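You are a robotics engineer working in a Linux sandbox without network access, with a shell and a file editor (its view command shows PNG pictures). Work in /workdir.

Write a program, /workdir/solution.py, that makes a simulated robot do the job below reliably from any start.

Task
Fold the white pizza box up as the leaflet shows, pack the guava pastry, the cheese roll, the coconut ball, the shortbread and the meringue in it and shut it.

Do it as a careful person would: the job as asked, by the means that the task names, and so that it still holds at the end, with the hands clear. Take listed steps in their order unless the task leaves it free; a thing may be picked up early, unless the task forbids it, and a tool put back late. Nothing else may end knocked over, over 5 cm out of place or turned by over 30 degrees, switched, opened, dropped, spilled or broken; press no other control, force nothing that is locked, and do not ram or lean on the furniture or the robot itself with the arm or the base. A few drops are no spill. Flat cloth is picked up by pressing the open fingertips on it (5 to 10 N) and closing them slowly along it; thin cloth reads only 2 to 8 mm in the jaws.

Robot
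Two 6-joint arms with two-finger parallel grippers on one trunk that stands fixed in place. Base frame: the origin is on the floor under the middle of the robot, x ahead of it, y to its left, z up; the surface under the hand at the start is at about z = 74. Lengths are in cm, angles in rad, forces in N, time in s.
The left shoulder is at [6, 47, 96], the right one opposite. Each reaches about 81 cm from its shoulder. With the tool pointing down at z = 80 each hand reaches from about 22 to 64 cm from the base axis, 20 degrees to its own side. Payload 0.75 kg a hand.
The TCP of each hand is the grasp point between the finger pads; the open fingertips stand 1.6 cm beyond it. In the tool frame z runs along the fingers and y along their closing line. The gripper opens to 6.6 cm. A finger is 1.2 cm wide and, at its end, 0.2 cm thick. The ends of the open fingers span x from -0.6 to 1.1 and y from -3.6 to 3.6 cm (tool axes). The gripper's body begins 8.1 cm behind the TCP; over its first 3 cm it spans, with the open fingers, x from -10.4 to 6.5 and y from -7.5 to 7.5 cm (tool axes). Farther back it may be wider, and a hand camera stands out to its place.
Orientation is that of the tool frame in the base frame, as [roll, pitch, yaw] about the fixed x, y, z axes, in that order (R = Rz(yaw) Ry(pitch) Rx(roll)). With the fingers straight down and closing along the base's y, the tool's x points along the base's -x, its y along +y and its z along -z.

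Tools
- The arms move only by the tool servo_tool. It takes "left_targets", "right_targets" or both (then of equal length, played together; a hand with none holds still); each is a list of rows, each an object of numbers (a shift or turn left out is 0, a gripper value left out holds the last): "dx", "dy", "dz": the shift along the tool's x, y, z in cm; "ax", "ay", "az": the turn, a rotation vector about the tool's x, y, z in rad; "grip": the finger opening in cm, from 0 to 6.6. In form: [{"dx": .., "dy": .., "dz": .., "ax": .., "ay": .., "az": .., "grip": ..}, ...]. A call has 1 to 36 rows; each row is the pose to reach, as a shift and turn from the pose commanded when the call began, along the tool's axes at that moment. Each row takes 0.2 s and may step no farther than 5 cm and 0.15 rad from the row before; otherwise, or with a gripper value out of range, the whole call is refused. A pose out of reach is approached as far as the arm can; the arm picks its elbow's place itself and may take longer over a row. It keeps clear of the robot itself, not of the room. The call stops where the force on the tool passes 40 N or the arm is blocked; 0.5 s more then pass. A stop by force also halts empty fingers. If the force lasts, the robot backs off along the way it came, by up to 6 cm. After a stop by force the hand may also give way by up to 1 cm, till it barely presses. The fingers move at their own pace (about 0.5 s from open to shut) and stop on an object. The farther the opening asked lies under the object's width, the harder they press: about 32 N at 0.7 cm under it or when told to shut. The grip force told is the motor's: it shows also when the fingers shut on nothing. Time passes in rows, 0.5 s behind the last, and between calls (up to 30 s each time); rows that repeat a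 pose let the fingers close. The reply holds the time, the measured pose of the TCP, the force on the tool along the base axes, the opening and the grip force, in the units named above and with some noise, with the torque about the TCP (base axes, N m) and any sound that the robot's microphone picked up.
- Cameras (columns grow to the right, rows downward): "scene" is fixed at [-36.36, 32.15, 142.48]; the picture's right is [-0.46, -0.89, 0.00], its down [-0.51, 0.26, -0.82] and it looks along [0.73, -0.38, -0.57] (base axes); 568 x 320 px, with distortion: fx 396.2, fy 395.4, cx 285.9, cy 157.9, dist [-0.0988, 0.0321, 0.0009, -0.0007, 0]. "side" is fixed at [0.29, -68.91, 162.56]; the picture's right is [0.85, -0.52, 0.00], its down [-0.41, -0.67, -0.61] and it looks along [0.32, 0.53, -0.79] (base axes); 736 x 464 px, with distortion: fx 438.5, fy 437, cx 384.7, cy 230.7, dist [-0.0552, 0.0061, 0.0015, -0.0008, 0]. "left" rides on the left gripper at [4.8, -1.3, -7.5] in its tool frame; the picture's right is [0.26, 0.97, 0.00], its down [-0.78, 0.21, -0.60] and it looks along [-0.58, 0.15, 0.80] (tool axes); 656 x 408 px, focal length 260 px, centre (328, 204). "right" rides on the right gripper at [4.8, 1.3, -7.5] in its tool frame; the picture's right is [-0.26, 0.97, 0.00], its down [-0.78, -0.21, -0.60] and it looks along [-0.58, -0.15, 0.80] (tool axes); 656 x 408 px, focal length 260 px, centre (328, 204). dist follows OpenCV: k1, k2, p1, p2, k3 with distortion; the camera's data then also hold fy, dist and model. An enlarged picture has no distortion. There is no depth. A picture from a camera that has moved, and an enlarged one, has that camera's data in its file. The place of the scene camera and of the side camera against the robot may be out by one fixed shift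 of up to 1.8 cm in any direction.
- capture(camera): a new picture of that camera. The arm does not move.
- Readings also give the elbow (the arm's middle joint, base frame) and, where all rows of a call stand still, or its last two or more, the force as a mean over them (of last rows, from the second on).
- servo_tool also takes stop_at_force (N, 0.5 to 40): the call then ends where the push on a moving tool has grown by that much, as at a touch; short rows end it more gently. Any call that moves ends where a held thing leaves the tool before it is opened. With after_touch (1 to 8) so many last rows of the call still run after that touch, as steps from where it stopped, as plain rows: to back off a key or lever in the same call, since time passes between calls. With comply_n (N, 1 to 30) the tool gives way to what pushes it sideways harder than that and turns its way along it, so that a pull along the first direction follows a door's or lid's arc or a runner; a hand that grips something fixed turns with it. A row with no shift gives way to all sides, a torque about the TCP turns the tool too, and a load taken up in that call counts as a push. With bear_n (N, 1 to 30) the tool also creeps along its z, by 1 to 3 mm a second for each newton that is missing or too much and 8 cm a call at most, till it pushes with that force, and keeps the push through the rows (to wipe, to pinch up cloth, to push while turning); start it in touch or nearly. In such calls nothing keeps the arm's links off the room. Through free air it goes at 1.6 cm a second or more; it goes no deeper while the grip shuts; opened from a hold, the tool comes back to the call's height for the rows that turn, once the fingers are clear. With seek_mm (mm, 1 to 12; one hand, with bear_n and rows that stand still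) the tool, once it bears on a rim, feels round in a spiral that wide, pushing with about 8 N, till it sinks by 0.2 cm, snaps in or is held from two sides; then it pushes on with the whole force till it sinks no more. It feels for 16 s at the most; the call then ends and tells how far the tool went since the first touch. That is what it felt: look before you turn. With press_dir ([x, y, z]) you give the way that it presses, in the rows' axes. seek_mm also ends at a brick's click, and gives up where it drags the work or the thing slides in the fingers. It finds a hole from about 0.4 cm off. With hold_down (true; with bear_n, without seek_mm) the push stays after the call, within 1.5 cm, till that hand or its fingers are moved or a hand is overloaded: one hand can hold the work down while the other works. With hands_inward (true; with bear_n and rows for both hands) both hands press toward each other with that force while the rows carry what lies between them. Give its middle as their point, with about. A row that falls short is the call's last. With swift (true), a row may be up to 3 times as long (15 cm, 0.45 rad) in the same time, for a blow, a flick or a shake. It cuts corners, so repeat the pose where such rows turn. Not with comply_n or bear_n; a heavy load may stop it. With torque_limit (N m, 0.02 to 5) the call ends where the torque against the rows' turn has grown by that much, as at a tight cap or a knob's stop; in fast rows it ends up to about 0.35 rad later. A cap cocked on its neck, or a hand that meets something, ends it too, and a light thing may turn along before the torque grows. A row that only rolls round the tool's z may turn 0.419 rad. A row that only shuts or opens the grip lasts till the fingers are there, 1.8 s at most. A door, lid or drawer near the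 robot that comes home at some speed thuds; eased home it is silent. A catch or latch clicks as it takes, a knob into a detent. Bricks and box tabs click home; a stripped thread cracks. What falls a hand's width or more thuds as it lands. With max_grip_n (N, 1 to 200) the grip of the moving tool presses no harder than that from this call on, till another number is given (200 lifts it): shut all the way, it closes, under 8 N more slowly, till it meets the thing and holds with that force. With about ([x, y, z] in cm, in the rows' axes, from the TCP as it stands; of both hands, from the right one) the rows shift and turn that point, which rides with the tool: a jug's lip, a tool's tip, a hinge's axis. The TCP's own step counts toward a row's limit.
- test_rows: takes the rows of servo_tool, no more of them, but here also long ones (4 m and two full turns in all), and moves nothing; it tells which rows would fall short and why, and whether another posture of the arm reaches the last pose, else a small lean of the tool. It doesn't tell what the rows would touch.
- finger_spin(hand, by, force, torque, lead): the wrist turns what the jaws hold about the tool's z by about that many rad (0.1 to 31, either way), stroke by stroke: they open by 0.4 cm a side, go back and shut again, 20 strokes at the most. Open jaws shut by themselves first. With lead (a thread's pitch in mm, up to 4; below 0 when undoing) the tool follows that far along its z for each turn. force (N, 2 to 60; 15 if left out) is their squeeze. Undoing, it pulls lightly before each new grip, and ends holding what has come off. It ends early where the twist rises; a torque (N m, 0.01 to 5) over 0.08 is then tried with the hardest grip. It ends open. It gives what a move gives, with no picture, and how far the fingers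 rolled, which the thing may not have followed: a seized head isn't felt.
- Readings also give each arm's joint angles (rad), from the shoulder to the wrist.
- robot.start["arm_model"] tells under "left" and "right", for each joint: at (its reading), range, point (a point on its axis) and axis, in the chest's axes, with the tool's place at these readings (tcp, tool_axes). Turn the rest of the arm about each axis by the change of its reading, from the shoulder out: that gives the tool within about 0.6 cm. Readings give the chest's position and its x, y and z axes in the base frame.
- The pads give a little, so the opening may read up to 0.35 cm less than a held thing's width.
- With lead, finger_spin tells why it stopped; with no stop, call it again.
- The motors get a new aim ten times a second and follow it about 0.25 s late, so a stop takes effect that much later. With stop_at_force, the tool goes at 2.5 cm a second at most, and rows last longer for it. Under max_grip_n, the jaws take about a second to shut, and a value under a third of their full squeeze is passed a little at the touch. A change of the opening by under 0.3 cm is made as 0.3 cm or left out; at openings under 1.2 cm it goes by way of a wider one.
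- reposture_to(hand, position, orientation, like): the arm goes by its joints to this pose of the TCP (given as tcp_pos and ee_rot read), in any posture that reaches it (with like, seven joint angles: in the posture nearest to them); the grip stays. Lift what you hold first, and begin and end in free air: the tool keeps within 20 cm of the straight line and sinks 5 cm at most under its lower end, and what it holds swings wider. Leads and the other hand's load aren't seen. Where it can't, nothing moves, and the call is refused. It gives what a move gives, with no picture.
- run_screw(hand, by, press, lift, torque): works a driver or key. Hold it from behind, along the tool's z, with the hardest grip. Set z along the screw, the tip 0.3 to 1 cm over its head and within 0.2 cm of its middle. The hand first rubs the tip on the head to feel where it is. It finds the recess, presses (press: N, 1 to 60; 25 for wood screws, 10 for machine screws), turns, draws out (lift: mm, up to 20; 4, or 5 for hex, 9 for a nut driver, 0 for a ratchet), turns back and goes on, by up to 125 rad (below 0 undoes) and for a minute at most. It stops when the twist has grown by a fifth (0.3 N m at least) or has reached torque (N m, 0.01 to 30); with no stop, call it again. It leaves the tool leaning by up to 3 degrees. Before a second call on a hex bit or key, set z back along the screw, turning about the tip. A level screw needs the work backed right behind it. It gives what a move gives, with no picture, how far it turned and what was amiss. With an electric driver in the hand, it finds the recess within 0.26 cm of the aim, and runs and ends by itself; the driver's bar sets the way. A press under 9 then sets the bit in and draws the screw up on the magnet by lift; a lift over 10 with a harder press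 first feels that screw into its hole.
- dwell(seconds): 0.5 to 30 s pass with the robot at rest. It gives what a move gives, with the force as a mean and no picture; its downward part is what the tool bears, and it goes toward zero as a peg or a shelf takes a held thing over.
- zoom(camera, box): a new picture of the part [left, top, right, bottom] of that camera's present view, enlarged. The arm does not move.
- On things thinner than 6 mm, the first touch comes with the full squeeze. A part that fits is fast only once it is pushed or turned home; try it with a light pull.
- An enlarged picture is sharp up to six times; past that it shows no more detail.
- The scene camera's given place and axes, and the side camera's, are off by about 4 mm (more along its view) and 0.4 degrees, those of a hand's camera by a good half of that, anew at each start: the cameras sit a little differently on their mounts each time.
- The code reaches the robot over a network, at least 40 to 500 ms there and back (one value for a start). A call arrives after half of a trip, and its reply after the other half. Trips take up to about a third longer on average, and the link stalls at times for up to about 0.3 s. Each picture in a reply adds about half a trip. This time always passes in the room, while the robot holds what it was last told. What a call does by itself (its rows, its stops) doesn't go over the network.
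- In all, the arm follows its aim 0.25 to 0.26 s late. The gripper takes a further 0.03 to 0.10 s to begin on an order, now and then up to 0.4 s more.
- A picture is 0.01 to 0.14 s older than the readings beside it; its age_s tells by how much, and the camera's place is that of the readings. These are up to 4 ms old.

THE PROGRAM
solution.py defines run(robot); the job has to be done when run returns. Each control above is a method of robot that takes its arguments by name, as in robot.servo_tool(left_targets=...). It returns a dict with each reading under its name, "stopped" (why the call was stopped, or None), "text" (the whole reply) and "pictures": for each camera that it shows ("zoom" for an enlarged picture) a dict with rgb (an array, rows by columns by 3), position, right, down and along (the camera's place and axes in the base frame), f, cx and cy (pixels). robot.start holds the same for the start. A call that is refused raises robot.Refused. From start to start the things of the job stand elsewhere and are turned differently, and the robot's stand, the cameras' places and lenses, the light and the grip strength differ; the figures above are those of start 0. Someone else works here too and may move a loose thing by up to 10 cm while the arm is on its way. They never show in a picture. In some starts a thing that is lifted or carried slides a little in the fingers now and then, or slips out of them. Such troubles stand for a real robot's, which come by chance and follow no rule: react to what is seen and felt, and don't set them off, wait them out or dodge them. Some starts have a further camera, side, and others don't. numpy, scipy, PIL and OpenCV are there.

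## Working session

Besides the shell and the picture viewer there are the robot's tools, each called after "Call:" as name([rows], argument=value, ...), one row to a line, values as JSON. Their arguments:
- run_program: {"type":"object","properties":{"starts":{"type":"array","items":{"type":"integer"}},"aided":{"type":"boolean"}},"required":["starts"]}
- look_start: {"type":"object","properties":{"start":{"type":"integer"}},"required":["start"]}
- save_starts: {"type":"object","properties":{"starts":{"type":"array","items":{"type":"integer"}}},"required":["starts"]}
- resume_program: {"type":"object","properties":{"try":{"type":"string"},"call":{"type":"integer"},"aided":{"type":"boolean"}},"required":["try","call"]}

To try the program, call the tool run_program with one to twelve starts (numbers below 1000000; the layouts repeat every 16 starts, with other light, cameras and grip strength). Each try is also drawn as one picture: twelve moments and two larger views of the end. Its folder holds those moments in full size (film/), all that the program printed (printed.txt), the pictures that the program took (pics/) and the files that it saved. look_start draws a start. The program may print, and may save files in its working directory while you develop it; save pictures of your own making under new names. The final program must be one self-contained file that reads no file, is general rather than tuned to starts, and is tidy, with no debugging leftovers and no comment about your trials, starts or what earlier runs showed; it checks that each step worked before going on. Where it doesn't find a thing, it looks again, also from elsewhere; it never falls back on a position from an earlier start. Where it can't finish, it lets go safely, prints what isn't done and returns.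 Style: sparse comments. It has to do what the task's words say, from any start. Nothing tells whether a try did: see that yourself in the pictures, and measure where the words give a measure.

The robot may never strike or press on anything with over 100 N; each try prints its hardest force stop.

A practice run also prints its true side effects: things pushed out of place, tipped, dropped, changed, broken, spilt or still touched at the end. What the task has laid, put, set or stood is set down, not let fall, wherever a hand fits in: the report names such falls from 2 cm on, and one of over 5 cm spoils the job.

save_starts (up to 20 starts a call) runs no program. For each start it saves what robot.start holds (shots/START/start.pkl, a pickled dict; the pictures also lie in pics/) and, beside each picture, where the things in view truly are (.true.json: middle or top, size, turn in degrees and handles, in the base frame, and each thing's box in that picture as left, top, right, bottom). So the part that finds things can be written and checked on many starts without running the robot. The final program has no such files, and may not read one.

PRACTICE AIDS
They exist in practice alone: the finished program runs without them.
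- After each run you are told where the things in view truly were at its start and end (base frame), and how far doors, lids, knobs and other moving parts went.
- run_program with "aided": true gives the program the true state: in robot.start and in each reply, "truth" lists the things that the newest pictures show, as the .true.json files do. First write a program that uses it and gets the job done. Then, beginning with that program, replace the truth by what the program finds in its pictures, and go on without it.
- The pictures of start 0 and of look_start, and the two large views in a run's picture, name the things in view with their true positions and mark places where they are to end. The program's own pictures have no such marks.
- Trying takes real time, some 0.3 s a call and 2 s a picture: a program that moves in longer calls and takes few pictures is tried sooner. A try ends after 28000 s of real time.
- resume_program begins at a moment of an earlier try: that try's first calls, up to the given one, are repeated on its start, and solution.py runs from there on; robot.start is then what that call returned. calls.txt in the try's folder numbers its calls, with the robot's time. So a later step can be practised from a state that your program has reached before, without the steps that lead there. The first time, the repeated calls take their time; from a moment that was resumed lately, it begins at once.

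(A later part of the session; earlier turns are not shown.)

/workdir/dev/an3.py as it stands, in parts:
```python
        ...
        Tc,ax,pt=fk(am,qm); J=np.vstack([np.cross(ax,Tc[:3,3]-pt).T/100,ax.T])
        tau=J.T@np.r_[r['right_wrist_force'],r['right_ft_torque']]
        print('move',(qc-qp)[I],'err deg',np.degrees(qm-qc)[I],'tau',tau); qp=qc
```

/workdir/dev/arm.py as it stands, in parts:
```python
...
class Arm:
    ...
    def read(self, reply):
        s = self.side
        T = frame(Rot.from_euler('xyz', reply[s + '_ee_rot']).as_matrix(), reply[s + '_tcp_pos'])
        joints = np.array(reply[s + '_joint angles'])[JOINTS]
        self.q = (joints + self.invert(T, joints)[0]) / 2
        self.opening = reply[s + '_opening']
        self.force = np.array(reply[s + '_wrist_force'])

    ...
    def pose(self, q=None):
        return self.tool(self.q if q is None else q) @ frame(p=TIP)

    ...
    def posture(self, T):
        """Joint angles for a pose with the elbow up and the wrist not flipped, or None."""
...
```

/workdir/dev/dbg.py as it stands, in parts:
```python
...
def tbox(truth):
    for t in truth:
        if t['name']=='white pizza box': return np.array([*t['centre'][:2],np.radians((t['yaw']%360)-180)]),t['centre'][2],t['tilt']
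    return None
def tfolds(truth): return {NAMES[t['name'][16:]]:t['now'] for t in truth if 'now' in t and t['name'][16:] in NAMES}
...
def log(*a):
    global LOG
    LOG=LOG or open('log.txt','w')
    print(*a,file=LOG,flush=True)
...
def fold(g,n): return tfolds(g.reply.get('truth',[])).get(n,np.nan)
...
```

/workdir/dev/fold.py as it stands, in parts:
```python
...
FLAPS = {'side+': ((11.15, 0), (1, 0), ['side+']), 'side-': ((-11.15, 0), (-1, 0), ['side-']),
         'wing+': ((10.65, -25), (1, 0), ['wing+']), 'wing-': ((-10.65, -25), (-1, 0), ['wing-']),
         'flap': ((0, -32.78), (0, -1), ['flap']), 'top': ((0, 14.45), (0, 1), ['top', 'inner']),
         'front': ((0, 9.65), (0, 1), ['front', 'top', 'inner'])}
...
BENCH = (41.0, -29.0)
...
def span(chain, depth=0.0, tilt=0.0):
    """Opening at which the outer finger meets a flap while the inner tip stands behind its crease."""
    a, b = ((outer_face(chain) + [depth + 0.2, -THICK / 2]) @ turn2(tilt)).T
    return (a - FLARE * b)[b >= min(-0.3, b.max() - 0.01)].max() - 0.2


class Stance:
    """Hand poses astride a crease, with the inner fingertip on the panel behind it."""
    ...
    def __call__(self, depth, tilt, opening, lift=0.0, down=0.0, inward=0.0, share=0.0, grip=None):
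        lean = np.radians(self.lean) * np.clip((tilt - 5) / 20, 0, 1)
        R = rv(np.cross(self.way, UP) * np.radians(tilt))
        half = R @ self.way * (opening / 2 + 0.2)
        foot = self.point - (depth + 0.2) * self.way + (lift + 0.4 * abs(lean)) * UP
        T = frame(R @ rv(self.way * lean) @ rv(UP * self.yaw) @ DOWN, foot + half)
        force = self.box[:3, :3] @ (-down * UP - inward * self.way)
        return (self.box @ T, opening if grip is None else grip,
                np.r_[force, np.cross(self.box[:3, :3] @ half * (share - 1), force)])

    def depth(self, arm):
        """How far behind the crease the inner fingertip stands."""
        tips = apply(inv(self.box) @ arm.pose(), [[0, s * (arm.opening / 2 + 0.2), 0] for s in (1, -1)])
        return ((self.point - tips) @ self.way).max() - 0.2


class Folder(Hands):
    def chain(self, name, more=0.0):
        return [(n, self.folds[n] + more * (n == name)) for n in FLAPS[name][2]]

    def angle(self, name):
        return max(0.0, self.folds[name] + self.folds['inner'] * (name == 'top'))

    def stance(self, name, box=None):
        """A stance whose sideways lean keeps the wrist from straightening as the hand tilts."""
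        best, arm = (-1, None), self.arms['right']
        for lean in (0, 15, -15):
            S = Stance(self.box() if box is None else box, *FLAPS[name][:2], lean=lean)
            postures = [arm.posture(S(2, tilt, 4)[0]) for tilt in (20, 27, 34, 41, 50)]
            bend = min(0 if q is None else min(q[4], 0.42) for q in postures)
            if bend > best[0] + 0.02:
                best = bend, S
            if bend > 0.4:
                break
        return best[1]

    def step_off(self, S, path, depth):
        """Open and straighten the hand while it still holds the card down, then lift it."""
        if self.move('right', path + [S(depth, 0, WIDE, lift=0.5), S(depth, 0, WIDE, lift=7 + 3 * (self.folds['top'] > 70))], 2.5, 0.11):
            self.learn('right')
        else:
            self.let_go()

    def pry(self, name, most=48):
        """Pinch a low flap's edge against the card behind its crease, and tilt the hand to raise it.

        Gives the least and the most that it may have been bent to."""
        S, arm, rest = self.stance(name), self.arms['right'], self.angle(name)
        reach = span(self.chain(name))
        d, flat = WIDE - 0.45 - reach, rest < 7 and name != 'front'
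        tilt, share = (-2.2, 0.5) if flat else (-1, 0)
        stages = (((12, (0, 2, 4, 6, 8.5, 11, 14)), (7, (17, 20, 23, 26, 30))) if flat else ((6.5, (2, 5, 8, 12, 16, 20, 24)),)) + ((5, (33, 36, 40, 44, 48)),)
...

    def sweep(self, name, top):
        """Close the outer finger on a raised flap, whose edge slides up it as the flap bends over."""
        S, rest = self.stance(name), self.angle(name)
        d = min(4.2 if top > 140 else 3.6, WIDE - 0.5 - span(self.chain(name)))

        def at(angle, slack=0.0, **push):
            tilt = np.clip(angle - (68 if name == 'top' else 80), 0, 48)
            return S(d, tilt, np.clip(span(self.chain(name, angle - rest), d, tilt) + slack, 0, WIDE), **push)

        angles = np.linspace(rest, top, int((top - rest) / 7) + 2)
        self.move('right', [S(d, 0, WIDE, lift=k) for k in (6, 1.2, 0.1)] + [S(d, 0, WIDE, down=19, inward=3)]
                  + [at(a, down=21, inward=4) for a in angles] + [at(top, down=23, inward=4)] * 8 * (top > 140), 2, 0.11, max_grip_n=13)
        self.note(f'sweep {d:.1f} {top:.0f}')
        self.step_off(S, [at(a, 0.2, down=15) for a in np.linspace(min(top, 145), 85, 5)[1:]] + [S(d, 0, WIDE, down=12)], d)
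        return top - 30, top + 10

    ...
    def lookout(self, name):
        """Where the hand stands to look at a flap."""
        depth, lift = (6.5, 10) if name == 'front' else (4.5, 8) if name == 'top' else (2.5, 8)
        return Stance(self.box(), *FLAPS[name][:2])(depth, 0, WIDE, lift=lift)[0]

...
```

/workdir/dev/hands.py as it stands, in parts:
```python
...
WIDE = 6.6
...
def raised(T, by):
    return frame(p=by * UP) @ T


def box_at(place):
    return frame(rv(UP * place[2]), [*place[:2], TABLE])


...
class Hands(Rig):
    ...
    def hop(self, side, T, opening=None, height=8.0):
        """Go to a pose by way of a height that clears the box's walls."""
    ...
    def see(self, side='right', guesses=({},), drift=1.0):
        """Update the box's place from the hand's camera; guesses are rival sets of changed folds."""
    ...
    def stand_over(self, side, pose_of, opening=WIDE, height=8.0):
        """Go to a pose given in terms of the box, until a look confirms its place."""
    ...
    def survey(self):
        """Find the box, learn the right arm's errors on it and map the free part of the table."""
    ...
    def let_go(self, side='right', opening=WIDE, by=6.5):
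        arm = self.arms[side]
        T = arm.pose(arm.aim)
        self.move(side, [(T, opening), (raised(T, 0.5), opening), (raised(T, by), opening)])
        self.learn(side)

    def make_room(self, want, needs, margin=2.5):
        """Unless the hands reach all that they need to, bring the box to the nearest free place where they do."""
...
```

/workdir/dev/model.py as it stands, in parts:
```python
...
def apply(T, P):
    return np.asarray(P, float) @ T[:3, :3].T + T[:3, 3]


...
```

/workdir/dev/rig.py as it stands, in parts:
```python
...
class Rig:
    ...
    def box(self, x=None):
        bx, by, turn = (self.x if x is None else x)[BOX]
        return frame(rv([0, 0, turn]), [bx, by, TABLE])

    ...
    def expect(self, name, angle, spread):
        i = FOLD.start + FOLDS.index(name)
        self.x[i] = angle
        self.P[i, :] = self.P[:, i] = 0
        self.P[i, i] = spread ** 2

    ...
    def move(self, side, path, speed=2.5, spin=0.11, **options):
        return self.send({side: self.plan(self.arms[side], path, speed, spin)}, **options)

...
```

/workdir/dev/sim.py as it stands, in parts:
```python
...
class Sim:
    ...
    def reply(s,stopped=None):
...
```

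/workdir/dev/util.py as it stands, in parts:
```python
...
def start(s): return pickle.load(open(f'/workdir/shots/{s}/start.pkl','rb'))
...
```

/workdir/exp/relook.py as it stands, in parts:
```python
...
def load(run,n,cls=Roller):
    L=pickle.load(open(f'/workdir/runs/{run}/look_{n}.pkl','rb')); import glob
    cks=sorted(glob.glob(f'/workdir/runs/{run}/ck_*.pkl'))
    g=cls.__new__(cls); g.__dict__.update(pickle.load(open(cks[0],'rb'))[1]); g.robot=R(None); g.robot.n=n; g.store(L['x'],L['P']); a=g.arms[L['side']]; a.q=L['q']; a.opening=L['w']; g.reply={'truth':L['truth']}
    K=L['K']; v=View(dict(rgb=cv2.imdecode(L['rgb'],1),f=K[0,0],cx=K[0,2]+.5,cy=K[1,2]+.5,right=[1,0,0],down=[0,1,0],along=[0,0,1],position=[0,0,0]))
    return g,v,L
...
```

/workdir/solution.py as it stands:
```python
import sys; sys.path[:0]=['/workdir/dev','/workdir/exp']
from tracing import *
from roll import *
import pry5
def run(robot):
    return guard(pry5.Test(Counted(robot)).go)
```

```bash
cd /workdir
python - <<'E'
import re
s=open('dev/fold.py').read()
s=s.replace("""        lean = np.radians(self.lean) * np.clip((tilt - 5) / 20, 0, 1)
""","""        lean = np.radians(self.lean)
""")
s=s.replace("(lift + 0.4 * abs(lean)) * UP","(lift + 0.5 * abs(lean)) * UP")
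a=s.index("    def pry(self"); b=s.index("    def sweep(self")
s=s[:a]+'''    def pry(self, name, most=44, squeeze=8.5):
        """Pinch a low flap's edge against the card behind its crease, and tilt the hand to raise it.

        Gives the least and the most that it may have been bent to."""
        S, arm, rest = self.stance(name), self.arms['right'], self.angle(name)
        reach = 5.65 if name == 'front' else span(self.chain(name))
        d, flat = WIDE - 0.45 - reach, rest < 7
        tilt, share = (-2.2, 0.5) if flat else (-1, 0)
        way_in = [S(d - 1.5, tilt, WIDE, lift=k) for k in (9, 1.2)] if name == 'front' else [S(d, tilt, WIDE, lift=6)]
        ok = self.move('right', way_in + [S(d, tilt, WIDE, lift=k) for k in (1.1, 0.15)]
                       + [S(d, tilt, WIDE, down=20, share=share)], 1.5)
        self.note('press')
        w = reach + d
        if flat:
            ok = ok and self.move('right', [S(d, tilt, w - 0.5, down=20, inward=3, share=share)] * 3, max_grip_n=200)
            d, w = S.depth(arm), arm.opening
        ok = ok and self.move('right', [S(d, tilt, w, down=22, inward=5, share=share, grip=w - 1.9)] * 3, max_grip_n=squeeze)
        self.note('close')
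        tilts = [t for t in (0, 2, 4, 6, 8.5, 11, 14, 17, 20, 23, 26, 30, 34, 38, 41, 44) if t <= most]
        held = ok and arm.opening > arm.grip + 0.3
        if held:
            w, d = arm.opening, S.depth(arm)
            ok = self.move('right', [S(d, t, w - (t - tilt) * (t + tilt + 2 * rest) / 2600, down=27, inward=10, grip=max(0, w - 2.8))
                                     for t in tilts], 1.0, 0.09)
            tilt = most
            self.note('tilt')
        stayed = ok and arm.opening > arm.grip + 0.3
        self.step_off(S, [S(d, tilt * 0.6, min(WIDE, arm.opening + 1), down=14), S(d, 0, WIDE, down=14)], S.depth(arm))
        return rest + most * stayed, rest + 1.8 * most * held

'''+s[b:]
open('dev/fold.py','w').write(s)
E
cat > exp/pry6.py <<'E'
from roll import *
from dbg import log,tfolds,tbox
class Test(Roller):
    def note(s,tag,side='right'):
        if tag in('close','tilt'): s.out.append(f'[w{s.arms[side].opening:.2f} f{tfolds(s.reply["truth"]).get(s.name,99):.0f}'+('+%.0f'%tfolds(s.reply["truth"]).get('inner',99) if s.name=='top' else '')+('!' if s.reply['stopped'] else '')+']')
    def trial(self,name,G):
        self.out=[]; self.name=name
        def needs(box):
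            S=self.stance(name,box); first=S(1.5,-2,WIDE)
            return [('right',first[0]),('right',raised(first[0],7)),('right',S(2,20,5.5)[0]),('right',S(2,32,5)[0]),('right',S(2,44,4.5)[0])]
        if not self.make_room(BENCH,needs): return log('TRIAL no room',name)
        self.stand_over('right',lambda:self.lookout(name)); b0=tbox(self.reply['truth']); lean=self.stance(name).lean
        self.pry(name,44,G)
        a=tfolds(self.reply['truth']); b=tbox(self.reply['truth'])
        log('TRIAL',name,G,'lean',lean,*self.out,'rest',[round(a.get(n,99)) for n in FLAPS[name][2]],'moved',b and b0 and (b[0]-b0[0]).round(2))
        for n in FLAPS[name][2]: self.expect(n,a.get(n,0),3)
        self.hop('right',self.lookout(name),WIDE,7); self.see(drift=1.5)
    def go(self):
        self.out=[]; self.survey()
        k=int(abs(self.robot.start['right_tcp_pos'][0]*100))
        for i,n in enumerate(('side+','wing+','flap','wing-','side-','top')):
            try: self.trial(n,(8.5,6.5)[(k+i)%2] if n!='top' else 5)
            except OutOfReach as e: log('TRIAL',n,e); self.let_go()
E
sed -i 's/pry5/pry6/g' solution.py; python -c "import solution"
```

```text
(no output)
```

Call:
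run_program(starts=[2,6,8,5], aided=true)

```text
start 2: the program ran to its end; ended at 159 s after 74 calls; force stops 1, the hardest at 47 N; side effects: none; picture: runs/041_start2/film.png
truly, at the start (base frame, cm): white pizza box middle [33.9, -20.3, 74.1], turned -173.0 degrees; guava pastry middle [49.7, 5.0, 75.4], turned 72.0 degrees; white pizza box inside top [33.9, -20.4, 74.3], turned -173.0 degrees; cheese roll middle [52.1, 13.1, 75.5], turned 72.0 degrees; coconut ball middle [41.6, 8.4, 75.8], turned 67.0 degrees; shortbread middle [42.0, 17.3, 75.3], turned 67.0 degrees; meringue middle [33.6, 11.7, 75.9], turned 69.0 degrees; white pizza box front wall middle [32.5, -8.3, 74.1], turned to -0.0 degrees (shut 90.0, open 0.0); white pizza box wall top middle [32.2, -5.6, 74.1], turned to -0.0 degrees (shut 90.0, open 0.0); baking sheet middle [43.2, 12.2, 74.4], turned 67.0 degrees; white pizza box inner wall middle [31.9, -2.9, 74.1], turned to 0.0 degrees (shut 90.0, open 0.0); white pizza box right side middle [20.4, -21.8, 74.1], turned to 0.0 degrees (shut 90.0, open 0.0); white pizza box right front ear middle [19.0, -9.7, 74.1], turned to -0.0 degrees (shut 90.0, open 0.0); white pizza box left side middle [47.4, -18.7, 74.1], turned to 0.0 degrees (shut 90.0, open 0.0); white pizza box left front ear middle [46.0, -6.6, 74.1], turned to -0.0 degrees (shut 90.0, open 0.0); white pizza box back wall middle [35.3, -32.3, 74.1], turned to -0.0 degrees (shut 90.0, open 0.0)
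truly, at the end (base frame, cm): white pizza box middle [41.2, -38.0, 74.2], turned -178.0 degrees; guava pastry middle [49.7, 5.0, 75.4], turned 72.0 degrees; white pizza box inside top [41.2, -38.2, 74.3], turned -178.0 degrees; cheese roll middle [52.1, 13.1, 75.5], turned 72.0 degrees; coconut ball middle [41.6, 8.4, 75.8], turned 67.0 degrees; shortbread middle [42.0, 17.3, 75.3], turned 67.0 degrees; meringue middle [33.6, 11.7, 75.9], turned 69.0 degrees; white pizza box wall top middle [40.6, -23.2, 74.3], turned to 16.3 degrees (shut 90.0, open 0.0); white pizza box front wall middle [40.7, -25.9, 74.2], turned to 0.1 degrees (shut 90.0, open 0.0); white pizza box inner wall middle [40.5, -20.6, 75.0], turned to -0.3 degrees (shut 90.0, open 0.0); white pizza box left front ear middle [54.0, -25.2, 75.3], turned to 0.1 degrees (shut 90.0, open 0.0); white pizza box right front ear middle [27.4, -26.3, 75.1], turned to 0.1 degrees (shut 90.0, open 0.0); white pizza box left side middle [54.5, -37.4, 75.3], turned to 28.8 degrees (shut 90.0, open 0.0); white pizza box right side middle [27.9, -38.6, 75.2], turned to 24.3 degrees (shut 90.0, open 0.0); leaflet middle [65.0, -31.5, 87.3], turned -88.0 degrees; white pizza box back wall middle [41.8, -50.1, 74.2], turned to -0.2 degrees (shut 90.0, open 0.0)
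truly, parts that move: white pizza box front wall turns from 90 (shut) to 0 (open) degrees: -0 at the start, -0.1 to 0.2 on the way, 0.1 at the end; white pizza box wall top turns from 90 (shut) to 0 (open) degrees: -0 at the start, -0 to 41.3 on the way, 16.3 at the end; white pizza box inner wall turns from 90 (shut) to 0 (open) degrees: 0 at the start, -0.5 to 14.8 on the way, -0.3 at the end; white pizza box right side turns from 90 (shut) to 0 (open) degrees: 0 at the start, 0 to 58.8 on the way, 24.3 at the end; white pizza box right front ear turns from 90 (shut) to 0 (open) degrees: -0 at the start, -0 to 0.1 on the way, 0.1 at the end; white pizza box left side turns from 90 (shut) to 0 (open) degrees: 0 at the start, 0 to 59.1 on the way, 28.8 at the end; white pizza box left front ear turns from 90 (shut) to 0 (open) degrees: -0 at the start, -0 to 0.1 on the way, 0.1 at the end; white pizza box back wall turns from 90 (shut) to 0 (open) degrees: -0 at the start, -0.4 to 0.1 on the way, -0.2 at the end

start 6: the program ran to its end; ended at 156 s after 63 calls; force stops 0; side effects: none; picture: runs/041_start6/film.png
truly, at the start (base frame, cm): white pizza box middle [39.6, -26.8, 74.1], turned -178.0 degrees; guava pastry middle [58.7, 1.4, 75.4], turned 97.0 degrees; white pizza box inside top [39.6, -27.0, 74.3], turned -178.0 degrees; cheese roll middle [57.5, 9.8, 75.5], turned 97.0 degrees; coconut ball middle [50.1, 1.1, 75.8], turned 92.0 degrees; shortbread middle [46.7, 9.3, 75.3], turned 92.0 degrees; meringue middle [41.4, 0.7, 75.9], turned 94.0 degrees; white pizza box back wall middle [40.1, -38.9, 74.1], turned to -0.0 degrees (shut 90.0, open 0.0); white pizza box left side middle [53.2, -26.2, 74.1], turned to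 0.0 degrees (shut 90.0, open 0.0); white pizza box left back ear middle [53.7, -38.2, 74.1], turned to 0.0 degrees (shut 90.0, open 0.0); white pizza box right side middle [26.1, -27.4, 74.1], turned to 0.0 degrees (shut 90.0, open 0.0); white pizza box right back ear middle [26.6, -39.4, 74.1], turned to 0.0 degrees (shut 90.0, open 0.0); white pizza box front wall middle [39.1, -14.7, 74.1], turned to -0.0 degrees (shut 90.0, open 0.0); white pizza box lid middle [40.6, -50.4, 74.1], turned to 0.0 degrees (shut 90.0, open 0.0); white pizza box wall top middle [39.0, -12.0, 74.1], turned to -0.0 degrees (shut 90.0, open 0.0); white pizza box left front ear middle [52.7, -14.0, 74.1], turned to -0.0 degrees (shut 90.0, open 0.0)
truly, at the end (base frame, cm): white pizza box middle [40.6, -25.9, 74.2], turned -178.0 degrees; guava pastry middle [58.7, 1.4, 75.4], turned 97.0 degrees; white pizza box inside top [40.7, -26.0, 74.3], turned -178.0 degrees; cheese roll middle [57.5, 9.8, 75.5], turned 97.0 degrees; coconut ball middle [50.1, 1.1, 75.8], turned 92.0 degrees; shortbread middle [46.7, 9.3, 75.3], turned 92.0 degrees; meringue middle [41.4, 0.7, 75.9], turned 94.0 degrees; white pizza box wall top middle [40.0, -11.1, 74.3], turned to 17.2 degrees (shut 90.0, open 0.0); white pizza box inner wall middle [39.9, -8.5, 75.0], turned to -0.2 degrees (shut 90.0, open 0.0); white pizza box front wall middle [40.1, -13.8, 74.2], turned to -0.0 degrees (shut 90.0, open 0.0); white pizza box left front ear middle [53.6, -13.1, 74.8], turned to 0.0 degrees (shut 90.0, open 0.0); white pizza box right front ear middle [26.8, -14.2, 75.3], turned to 0.1 degrees (shut 90.0, open 0.0); white pizza box left side middle [54.1, -25.3, 74.8], turned to 14.9 degrees (shut 90.0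, open 0.0); white pizza box right side middle [27.4, -26.4, 75.3], turned to 27.2 degrees (shut 90.0, open 0.0); baking sheet middle [49.9, 5.3, 74.4], turned 92.0 degrees; white pizza box back wall middle [41.2, -37.9, 74.1], turned to 0.0 degrees (shut 90.0, open 0.0)
truly, parts that move: white pizza box back wall turns from 90 (shut) to 0 (open) degrees: -0 at the start, -0.3 to 0.1 on the way, 0 at the end; white pizza box left side turns from 90 (shut) to 0 (open) degrees: 0 at the start, 0 to 16.2 on the way, 14.9 at the end; white pizza box left back ear turns from 90 (shut) to 0 (open) degrees: 0 at the start, 0 to 0.2 on the way, 0.2 at the end; white pizza box right side turns from 90 (shut) to 0 (open) degrees: 0 at the start, 0 to 59.4 on the way, 27.2 at the end; white pizza box right back ear turns from 90 (shut) to 0 (open) degrees: 0 at the start, 0 to 0.1 on the way, 0.1 at the end; white pizza box front wall turns from 90 (shut) to 0 (open) degrees: -0 at the start, -0.2 to 0.2 on the way, -0 at the end; white pizza box lid turns from 90 (shut) to 0 (open) degrees: 0 at the start, 0 to 0.3 on the way, 0.3 at the end; white pizza box wall top turns from 90 (shut) to 0 (open) degrees: -0 at the start, -0 to 41.7 on the way, 17.2 at the end

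start 8: the program ran to its end; ended at 172 s after 73 calls; force stops 0; side effects: none; picture: runs/041_start8/film.png
truly, at the start (base frame, cm): white pizza box middle [43.4, -13.2, 74.1], turned -178.0 degrees; guava pastry middle [43.5, 31.8, 75.4], turned 164.0 degrees; white pizza box inside top [43.4, -13.4, 74.3], turned -178.0 degrees; cheese roll middle [35.3, 33.9, 75.5], turned 164.0 degrees; coconut ball middle [40.5, 23.6, 75.8], turned 159.0 degrees; shortbread middle [31.5, 23.7, 75.3], turned 159.0 degrees; meringue middle [37.4, 15.5, 75.9], turned 161.0 degrees; white pizza box right front ear middle [29.4, -1.5, 74.1], turned to -0.0 degrees (shut 90.0, open 0.0); white pizza box front wall middle [43.0, -1.1, 74.1], turned to -0.0 degrees (shut 90.0, open 0.0); white pizza box right side middle [29.9, -13.7, 74.1], turned to 0.0 degrees (shut 90.0, open 0.0); white pizza box wall top middle [42.9, 1.6, 74.1], turned to -0.0 degrees (shut 90.0, open 0.0); white pizza box inner wall middle [42.8, 4.3, 74.1], turned to 0.0 degrees (shut 90.0, open 0.0); white pizza box right back ear middle [30.3, -25.7, 74.1], turned to 0.0 degrees (shut 90.0, open 0.0); white pizza box back wall middle [43.9, -25.3, 74.1], turned to -0.0 degrees (shut 90.0, open 0.0); white pizza box left front ear middle [56.5, -0.5, 74.1], turned to -0.0 degrees (shut 90.0, open 0.0); white pizza box left side middle [57.0, -12.7, 74.1], turned to 0.0 degrees (shut 90.0, open 0.0)
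truly, at the end (base frame, cm): white pizza box middle [41.2, -26.3, 74.2], turned -178.0 degrees; guava pastry middle [43.5, 31.8, 75.4], turned 164.0 degrees; white pizza box inside top [41.3, -26.5, 74.3], turned -178.0 degrees; cheese roll middle [35.3, 33.9, 75.5], turned 164.0 degrees; coconut ball middle [40.5, 23.6, 75.8], turned 159.0 degrees; shortbread middle [31.5, 23.7, 75.3], turned 159.0 degrees; meringue middle [37.4, 15.5, 75.9], turned 161.0 degrees; white pizza box inner wall middle [40.7, -9.0, 75.0], turned to -0.1 degrees (shut 90.0, open 0.0); white pizza box wall top middle [40.8, -11.5, 74.3], turned to 17.0 degrees (shut 90.0, open 0.0); white pizza box front wall middle [40.9, -14.2, 74.2], turned to -0.0 degrees (shut 90.0, open 0.0); white pizza box left front ear middle [54.4, -13.6, 74.4], turned to 0.1 degrees (shut 90.0, open 0.0); white pizza box right front ear middle [27.3, -14.5, 74.2], turned to 0.2 degrees (shut 90.0, open 0.0); white pizza box left side middle [54.8, -25.9, 74.4], turned to 5.8 degrees (shut 90.0, open 0.0); white pizza box right side middle [27.7, -26.7, 74.2], turned to 0.2 degrees (shut 90.0, open 0.0); white pizza box back wall middle [41.6, -38.4, 74.2], turned to -0.0 degrees (shut 90.0, open 0.0); white pizza box left back ear middle [55.2, -37.9, 74.4], turned to 0.2 degrees (shut 90.0, open 0.0)
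truly, parts that move: white pizza box right front ear turns from 90 (shut) to 0 (open) degrees: -0 at the start, -0 to 0.2 on the way, 0.2 at the end; white pizza box front wall turns from 90 (shut) to 0 (open) degrees: -0 at the start, -0.2 to 0.1 on the way, -0 at the end; white pizza box right side turns from 90 (shut) to 0 (open) degrees: 0 at the start, 0 to 1 on the way, 0.2 at the end; white pizza box wall top turns from 90 (shut) to 0 (open) degrees: -0 at the start, -0 to 41.8 on the way, 17 at the end; white pizza box inner wall turns from 90 (shut) to 0 (open) degrees: 0 at the start, -0.1 to 13.8 on the way, -0.1 at the end; white pizza box right back ear turns from 90 (shut) to 0 (open) degrees: 0 at the start, 0 to 0.3 on the way, 0.3 at the end; white pizza box back wall turns from 90 (shut) to 0 (open) degrees: -0 at the start, -0.1 to 0.1 on the way, -0 at the end; white pizza box left front ear turns from 90 (shut) to 0 (open) degrees: -0 at the start, -0 to 0.2 on the way, 0.1 at the end

start 5: the program ran to its end; ended at 193 s after 76 calls; force stops 0; side effects: none; picture: runs/041_start5/film.png
truly, at the start (base frame, cm): white pizza box middle [37.7, -28.2, 74.1], turned -170.0 degrees; guava pastry middle [42.3, 21.3, 75.4], turned -165.0 degrees; white pizza box inside top [37.7, -28.4, 74.3], turned -170.0 degrees; cheese roll middle [34.2, 18.8, 75.5], turned -165.0 degrees; coconut ball middle [43.9, 12.7, 75.8], turned -170.0 degrees; shortbread middle [36.2, 8.2, 75.3], turned -170.0 degrees; meringue middle [45.5, 4.2, 75.9], turned -168.0 degrees; white pizza box front wall middle [35.7, -16.3, 74.1], turned to -0.0 degrees (shut 90.0, open 0.0); white pizza box wall top middle [35.2, -13.6, 74.1], turned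 to -0.0 degrees (shut 90.0, open 0.0); white pizza box inner wall middle [34.8, -11.0, 74.1], turned to 0.0 degrees (shut 90.0, open 0.0); white pizza box left front ear middle [49.0, -13.9, 74.1], turned to -0.0 degrees (shut 90.0, open 0.0); white pizza box left side middle [51.1, -26.0, 74.1], turned to 0.0 degrees (shut 90.0, open 0.0); white pizza box right front ear middle [22.3, -18.4, 74.1], turned to -0.0 degrees (shut 90.0, open 0.0); white pizza box right side middle [24.3, -30.5, 74.1], turned to 0.0 degrees (shut 90.0, open 0.0); baking sheet middle [39.8, 11.9, 74.4], turned -169.0 degrees; white pizza box back wall middle [39.7, -40.1, 74.1], turned to -0.0 degrees (shut 90.0, open 0.0)
truly, at the end (base frame, cm): white pizza box middle [40.4, -28.2, 74.2], turned -172.0 degrees; guava pastry middle [42.3, 21.3, 75.4], turned -165.0 degrees; white pizza box inside top [40.4, -28.3, 74.3], turned -172.0 degrees; cheese roll middle [34.2, 18.8, 75.5], turned -165.0 degrees; coconut ball middle [43.9, 12.7, 75.8], turned -170.0 degrees; shortbread middle [36.2, 8.2, 75.3], turned -170.0 degrees; meringue middle [45.5, 4.2, 75.9], turned -168.0 degrees; white pizza box wall top middle [38.3, -13.5, 74.3], turned to 16.6 degrees (shut 90.0, open 0.0); white pizza box inner wall middle [37.9, -11.0, 75.0], turned to -0.2 degrees (shut 90.0, open 0.0); white pizza box front wall middle [38.6, -16.2, 74.2], turned to -0.0 degrees (shut 90.0, open 0.0); white pizza box left front ear middle [52.0, -14.1, 74.2], turned to 0.1 degrees (shut 90.0, open 0.0); white pizza box right front ear middle [25.2, -18.0, 74.2], turned to 0.1 degrees (shut 90.0, open 0.0); white pizza box left side middle [53.8, -26.2, 74.2], turned to 0.2 degrees (shut 90.0, open 0.0);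 white pizza box right side middle [27.0, -30.1, 74.2], turned to 1.4 degrees (shut 90.0, open 0.0); white pizza box back wall middle [42.1, -40.1, 74.2], turned to -0.0 degrees (shut 90.0, open 0.0); baking sheet middle [39.8, 11.9, 74.4], turned -169.0 degrees
truly, parts that move: white pizza box front wall turns from 90 (shut) to 0 (open) degrees: -0 at the start, -0.2 to 0.3 on the way, -0 at the end; white pizza box wall top turns from 90 (shut) to 0 (open) degrees: -0 at the start, -0 to 40 on the way, 16.6 at the end; white pizza box inner wall turns from 90 (shut) to 0 (open) degrees: 0 at the start, -0.2 to 14.7 on the way, -0.2 at the end; white pizza box left front ear turns from 90 (shut) to 0 (open) degrees: -0 at the start, -0 to 0.1 on the way, 0.1 at the end; white pizza box left side turns from 90 (shut) to 0 (open) degrees: 0 at the start, 0 to 0.3 on the way, 0.2 at the end; white pizza box right front ear turns from 90 (shut) to 0 (open) degrees: -0 at the start, -0 to 0.1 on the way, 0.1 at the end; white pizza box right side turns from 90 (shut) to 0 (open) degrees: 0 at the start, 0 to 1.4 on the way, 1.4 at the end; white pizza box back wall turns from 90 (shut) to 0 (open) degrees: -0 at the start, -0.1 to 0.1 on the way, -0 at the end
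```

```bash
cd /workdir; for s in 2 6 8 5; do echo == $s; grep "TRIAL" runs/041_start$s/log.txt | sed 's/TRIAL //' | cut -c1-150; done; grep -h -A3 "Error\|Unfinished" runs/041_*/log.txt | head
```

```text
== 2
side+ 6.5 lean 0 [w6.12 f1] [w5.40 f59] rest [27] moved [-0.8   0.1  -0.02]
wing+ 8.5 lean -15 [w6.00 f1] [w3.00 f4] rest [4] moved [-0.1   0.3  -0.03]
flap 6.5 lean 0 [w5.88 f0] [w4.77 f66] rest [32] moved [ 0.7   0.8  -0.02]
wing- 8.5 lean 0 [w6.27 f0!] rest [0] moved [-0.2  -0.3  -0.02]
side- 6.5 lean 0 [w6.00 f-0] [w5.31 f59] rest [24] moved [1.1 0.2 0. ]
top 5 lean 0 [w6.12 f1+-0] [w5.61 f41+15] rest [16, 0] moved [ 0.1 -0.1  0. ]
== 6
side+ 6.5 lean -15 [w6.14 f0] [w3.01 f16] rest [15] moved [-0.5  0.1  0. ]
wing+ right hand: [ 51.1 -51.3  76. ]
flap 6.5 lean 0 [w6.27 f0] [w5.00 f72] rest [35] moved [ 0.7   0.9  -0.02]
wing- 8.5 lean 0 [w5.81 f1] [w4.73 f67] rest [32] moved [0.3  0.   0.02]
side- 6.5 lean 0 [w6.17 f1] [w5.46 f59] rest [27] moved [0.6  0.2  0.02]
top 5 lean 0 [w6.10 f1+0] [w5.61 f42+15] rest [17, 0] moved [ 0.1 -0.3  0. ]
== 8
side+ 6.5 lean -15 [w5.96 f0] [w3.04 f6] rest [6] moved [-0.3   0.2  -0.02]
wing+ right hand: [ 52.1 -50.4  75.9]
flap 6.5 lean 0 [w6.20 f0] [w4.98 f71] rest [34] moved [ 0.5   0.7  -0.02]
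wing- 8.5 lean 0 [w5.90 f0] [w3.21 f12] rest [12] moved [ 0.  -0.1  0. ]
side- 6.5 lean 0 [w5.91 f1] [w2.99 f0] rest [0] moved [-0.2  -0.1   0.02]
top 5 lean 0 [w6.03 f1+-0] [w5.60 f42+14] rest [17, 0] moved [ 0.1  -0.3   0.02]
== 5
side+ 6.5 lean -15 [w5.95 f0] [w3.15 f0] rest [0] moved [-0.2   0.   -0.02]
wing+ 8.5 lean -15 [w5.93 f0] [w2.85 f0] rest [0] moved [-0.3   0.   -0.02]
flap 6.5 lean 0 [w6.19 f1] [w3.31 f4] rest [4] moved [0.3 0.9 0. ]
wing- 8.5 lean 0 [w5.95 f0] [w3.14 f0] rest [0] moved [ 0.1   0.   -0.02]
side- 6.5 lean 0 [w5.89 f-0] [w3.14 f1] rest [1] moved [-0.1  0.   0. ]
top 5 lean 0 [w5.93 f1+-0] [w5.47 f40+15] rest [17, 0] moved [ 0.3  -0.4   0.02]
```

```bash
cd /workdir; cat > /tmp/f.py <<'E'
import sys; sys.path[:0]=['/workdir/dev']
from roll import *
import pickle
st=pickle.load(open('/workdir/shots/11/start.pkl','rb')); a=Arm('right',st)
a.allows=lambda q: bool((q > a.range[:, 0] + 0.04).all() and (q < a.range[:, 1] - 0.04).all() and q[2] > 0.36)
for name in('side+','wing+'):
  for y in(-20,-29,-36):
    for th in(-20,-8,0,8):
      row=[]
      for x in(30,34,38,41,44):
        S=Stance(box_at([x,y,np.radians(th)]),*FLAPS[name][:2]); m=99
        for t in range(0,46,2):
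            q=a.posture(S(1.5,t,5.5)[0])
            if q is None or q[4]<0.2: m=t-2; break
        row.append(m)
      print(name,y,th,row)
E
python /tmp/f.py
```

```text
side+ -20 -20 [99, 99, 99, 99, 99]
side+ -20 -8 [99, 99, 99, 99, 99]
side+ -20 0 [99, 99, 99, 99, 99]
side+ -20 8 [99, 99, 99, 99, 99]
side+ -29 -20 [99, 99, 99, 99, 99]
side+ -29 -8 [99, 99, 99, 99, 99]
side+ -29 0 [99, 99, 99, 99, 99]
side+ -29 8 [99, 99, 99, 99, 34]
side+ -36 -20 [99, 99, 99, 99, 99]
side+ -36 -8 [99, 99, 99, 99, 99]
side+ -36 0 [20, 24, 26, 28, 30]
side+ -36 8 [18, 22, 24, 26, 28]
wing+ -20 -20 [10, 14, 18, 22, 99]
wing+ -20 -8 [14, 16, 20, 22, 24]
wing+ -20 0 [16, 18, 22, 24, 26]
wing+ -20 8 [18, 22, 24, 26, 30]
wing+ -29 -20 [10, 12, 16, 18, 20]
wing+ -29 -8 [14, 16, 20, 22, 24]
wing+ -29 0 [16, 20, 22, 26, 28]
wing+ -29 8 [20, 24, 28, 30, 34]
wing+ -36 -20 [12, 16, 18, 20, 22]
wing+ -36 -8 [18, 20, 22, 24, 26]
wing+ -36 0 [22, 26, 28, 30, 99]
wing+ -36 8 [24, 26, 30, 32, 34]
```

```bash
cd /workdir; python - <<'E'
s=open('dev/fold.py').read()
s=s.replace("""        lean = np.radians(self.lean)
""","""        lean = np.radians(self.lean) * np.clip((tilt - 16) / 12, 0, 1)
""")
s=s.replace("""            postures = [arm.posture(S(2, tilt, 4)[0]) for tilt in (20, 27, 34, 41, 50)]
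            bend = min(0 if q is None else min(q[4], 0.42) for q in postures)
            if bend > best[0] + 0.02:
                best = bend, S
            if bend > 0.4:
                break""","""            postures = [arm.posture(S(2, tilt, 4.5)[0]) for tilt in (20, 25, 30, 35, 41, 50)]
            bend = min(0 if q is None else q[4] for q in postures)
            if bend > best[0] + 0.02:
                best = bend, S
            if bend > 0.26:
                break""")
s=s.replace("def pry(self, name, most=44, squeeze=8.5):","def pry(self, name, most=44, squeeze=8.5, dip=2.2):")
s=s.replace("tilt, share = (-2.2, 0.5) if flat","tilt, share = (-dip, 0.5) if flat")
s=s.replace("tilts = [t for t in (0, 2, 4,","tilts = [t for t in (-2, 0, 2, 4,").replace("if t <= most]\n        held","if tilt + 1 < t <= most]\n        held")
open('dev/fold.py','w').write(s)
E
cat > exp/pry6.py <<'E'
from roll import *
from dbg import log,tfolds,tbox
class Test(Roller):
    def note(s,tag,side='right'):
        if tag in('close','tilt'): s.out.append(f'[w{s.arms[side].opening:.2f} f{tfolds(s.reply["truth"]).get(s.name,99):.0f}'+('!' if s.reply['stopped'] else '')+']')
    def rock(self,name):
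        S,arm=self.stance(name),self.arms['right']; d=WIDE-.6-span(self.chain(name)); out=[]
        self.move('right',[S(d,-4.5,WIDE,lift=k) for k in(6,1.2,.5)],1.5)
        for t in(-4.8,-3.6,-2.4,-1.2,0,1.2):
            self.move('right',[S(d,t,WIDE,lift=max(0,-np.radians(t)*7-.28),down=20,share=.5)]*2,1.5)
            T=inv(self.box())@arm.pose(); tips=apply(T,[[0,s*3.4,0] for s in(1,-1)]); o=((tips-S.point)@S.way).argmax(); M=self.box()[:3,:3].T@np.array(self.reply['right_ft_torque'])@np.cross(S.way,UP)
            out.append(f'{tips[1-o,2]-.28:.2f},{tips[o,2]:.2f},{M:.2f}')
        self.move('right',[S(d,0,WIDE,lift=7)]); log('ROCK',name,*out)
    def trial(self,name):
        self.name=name
        def needs(box):
            S=self.stance(name,box); first=S(1.5,-2,WIDE)
            return [('right',first[0]),('right',raised(first[0],7))]+[('right',S(2,t,5)[0]) for t in(17,22,27,32,44)]
        if not self.make_room(BENCH,needs): return log('TRIAL no room',name)
        self.stand_over('right',lambda:self.lookout(name)); lean=self.stance(name).lean
        if name in('side+','side-','flap'): self.rock(name)
        for G,dip in((8.5,2.2),(8.5,3.4),(8.5,1.2),(12,2.6),(5,2.6)):
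            self.out=[]; self.pry(name,44,G,dip)
            a=tfolds(self.reply['truth'])
            log('TRIAL',name,G,dip,'lean',lean,*self.out,'rest',round(a.get(name,99),1))
            self.expect(name,a.get(name,0),3)
            self.hop('right',self.lookout(name),WIDE,7); self.see(drift=1.5)
            if a.get(name,0)>3: break
    def go(self):
        self.out=[]; self.survey()
        for i,n in enumerate(('side+','wing+','flap','wing-','side-')):
            try: self.trial(n)
            except OutOfReach as e: log('TRIAL',n,e); self.let_go()
E
python -c "import solution"
```

```text
(no output)
```

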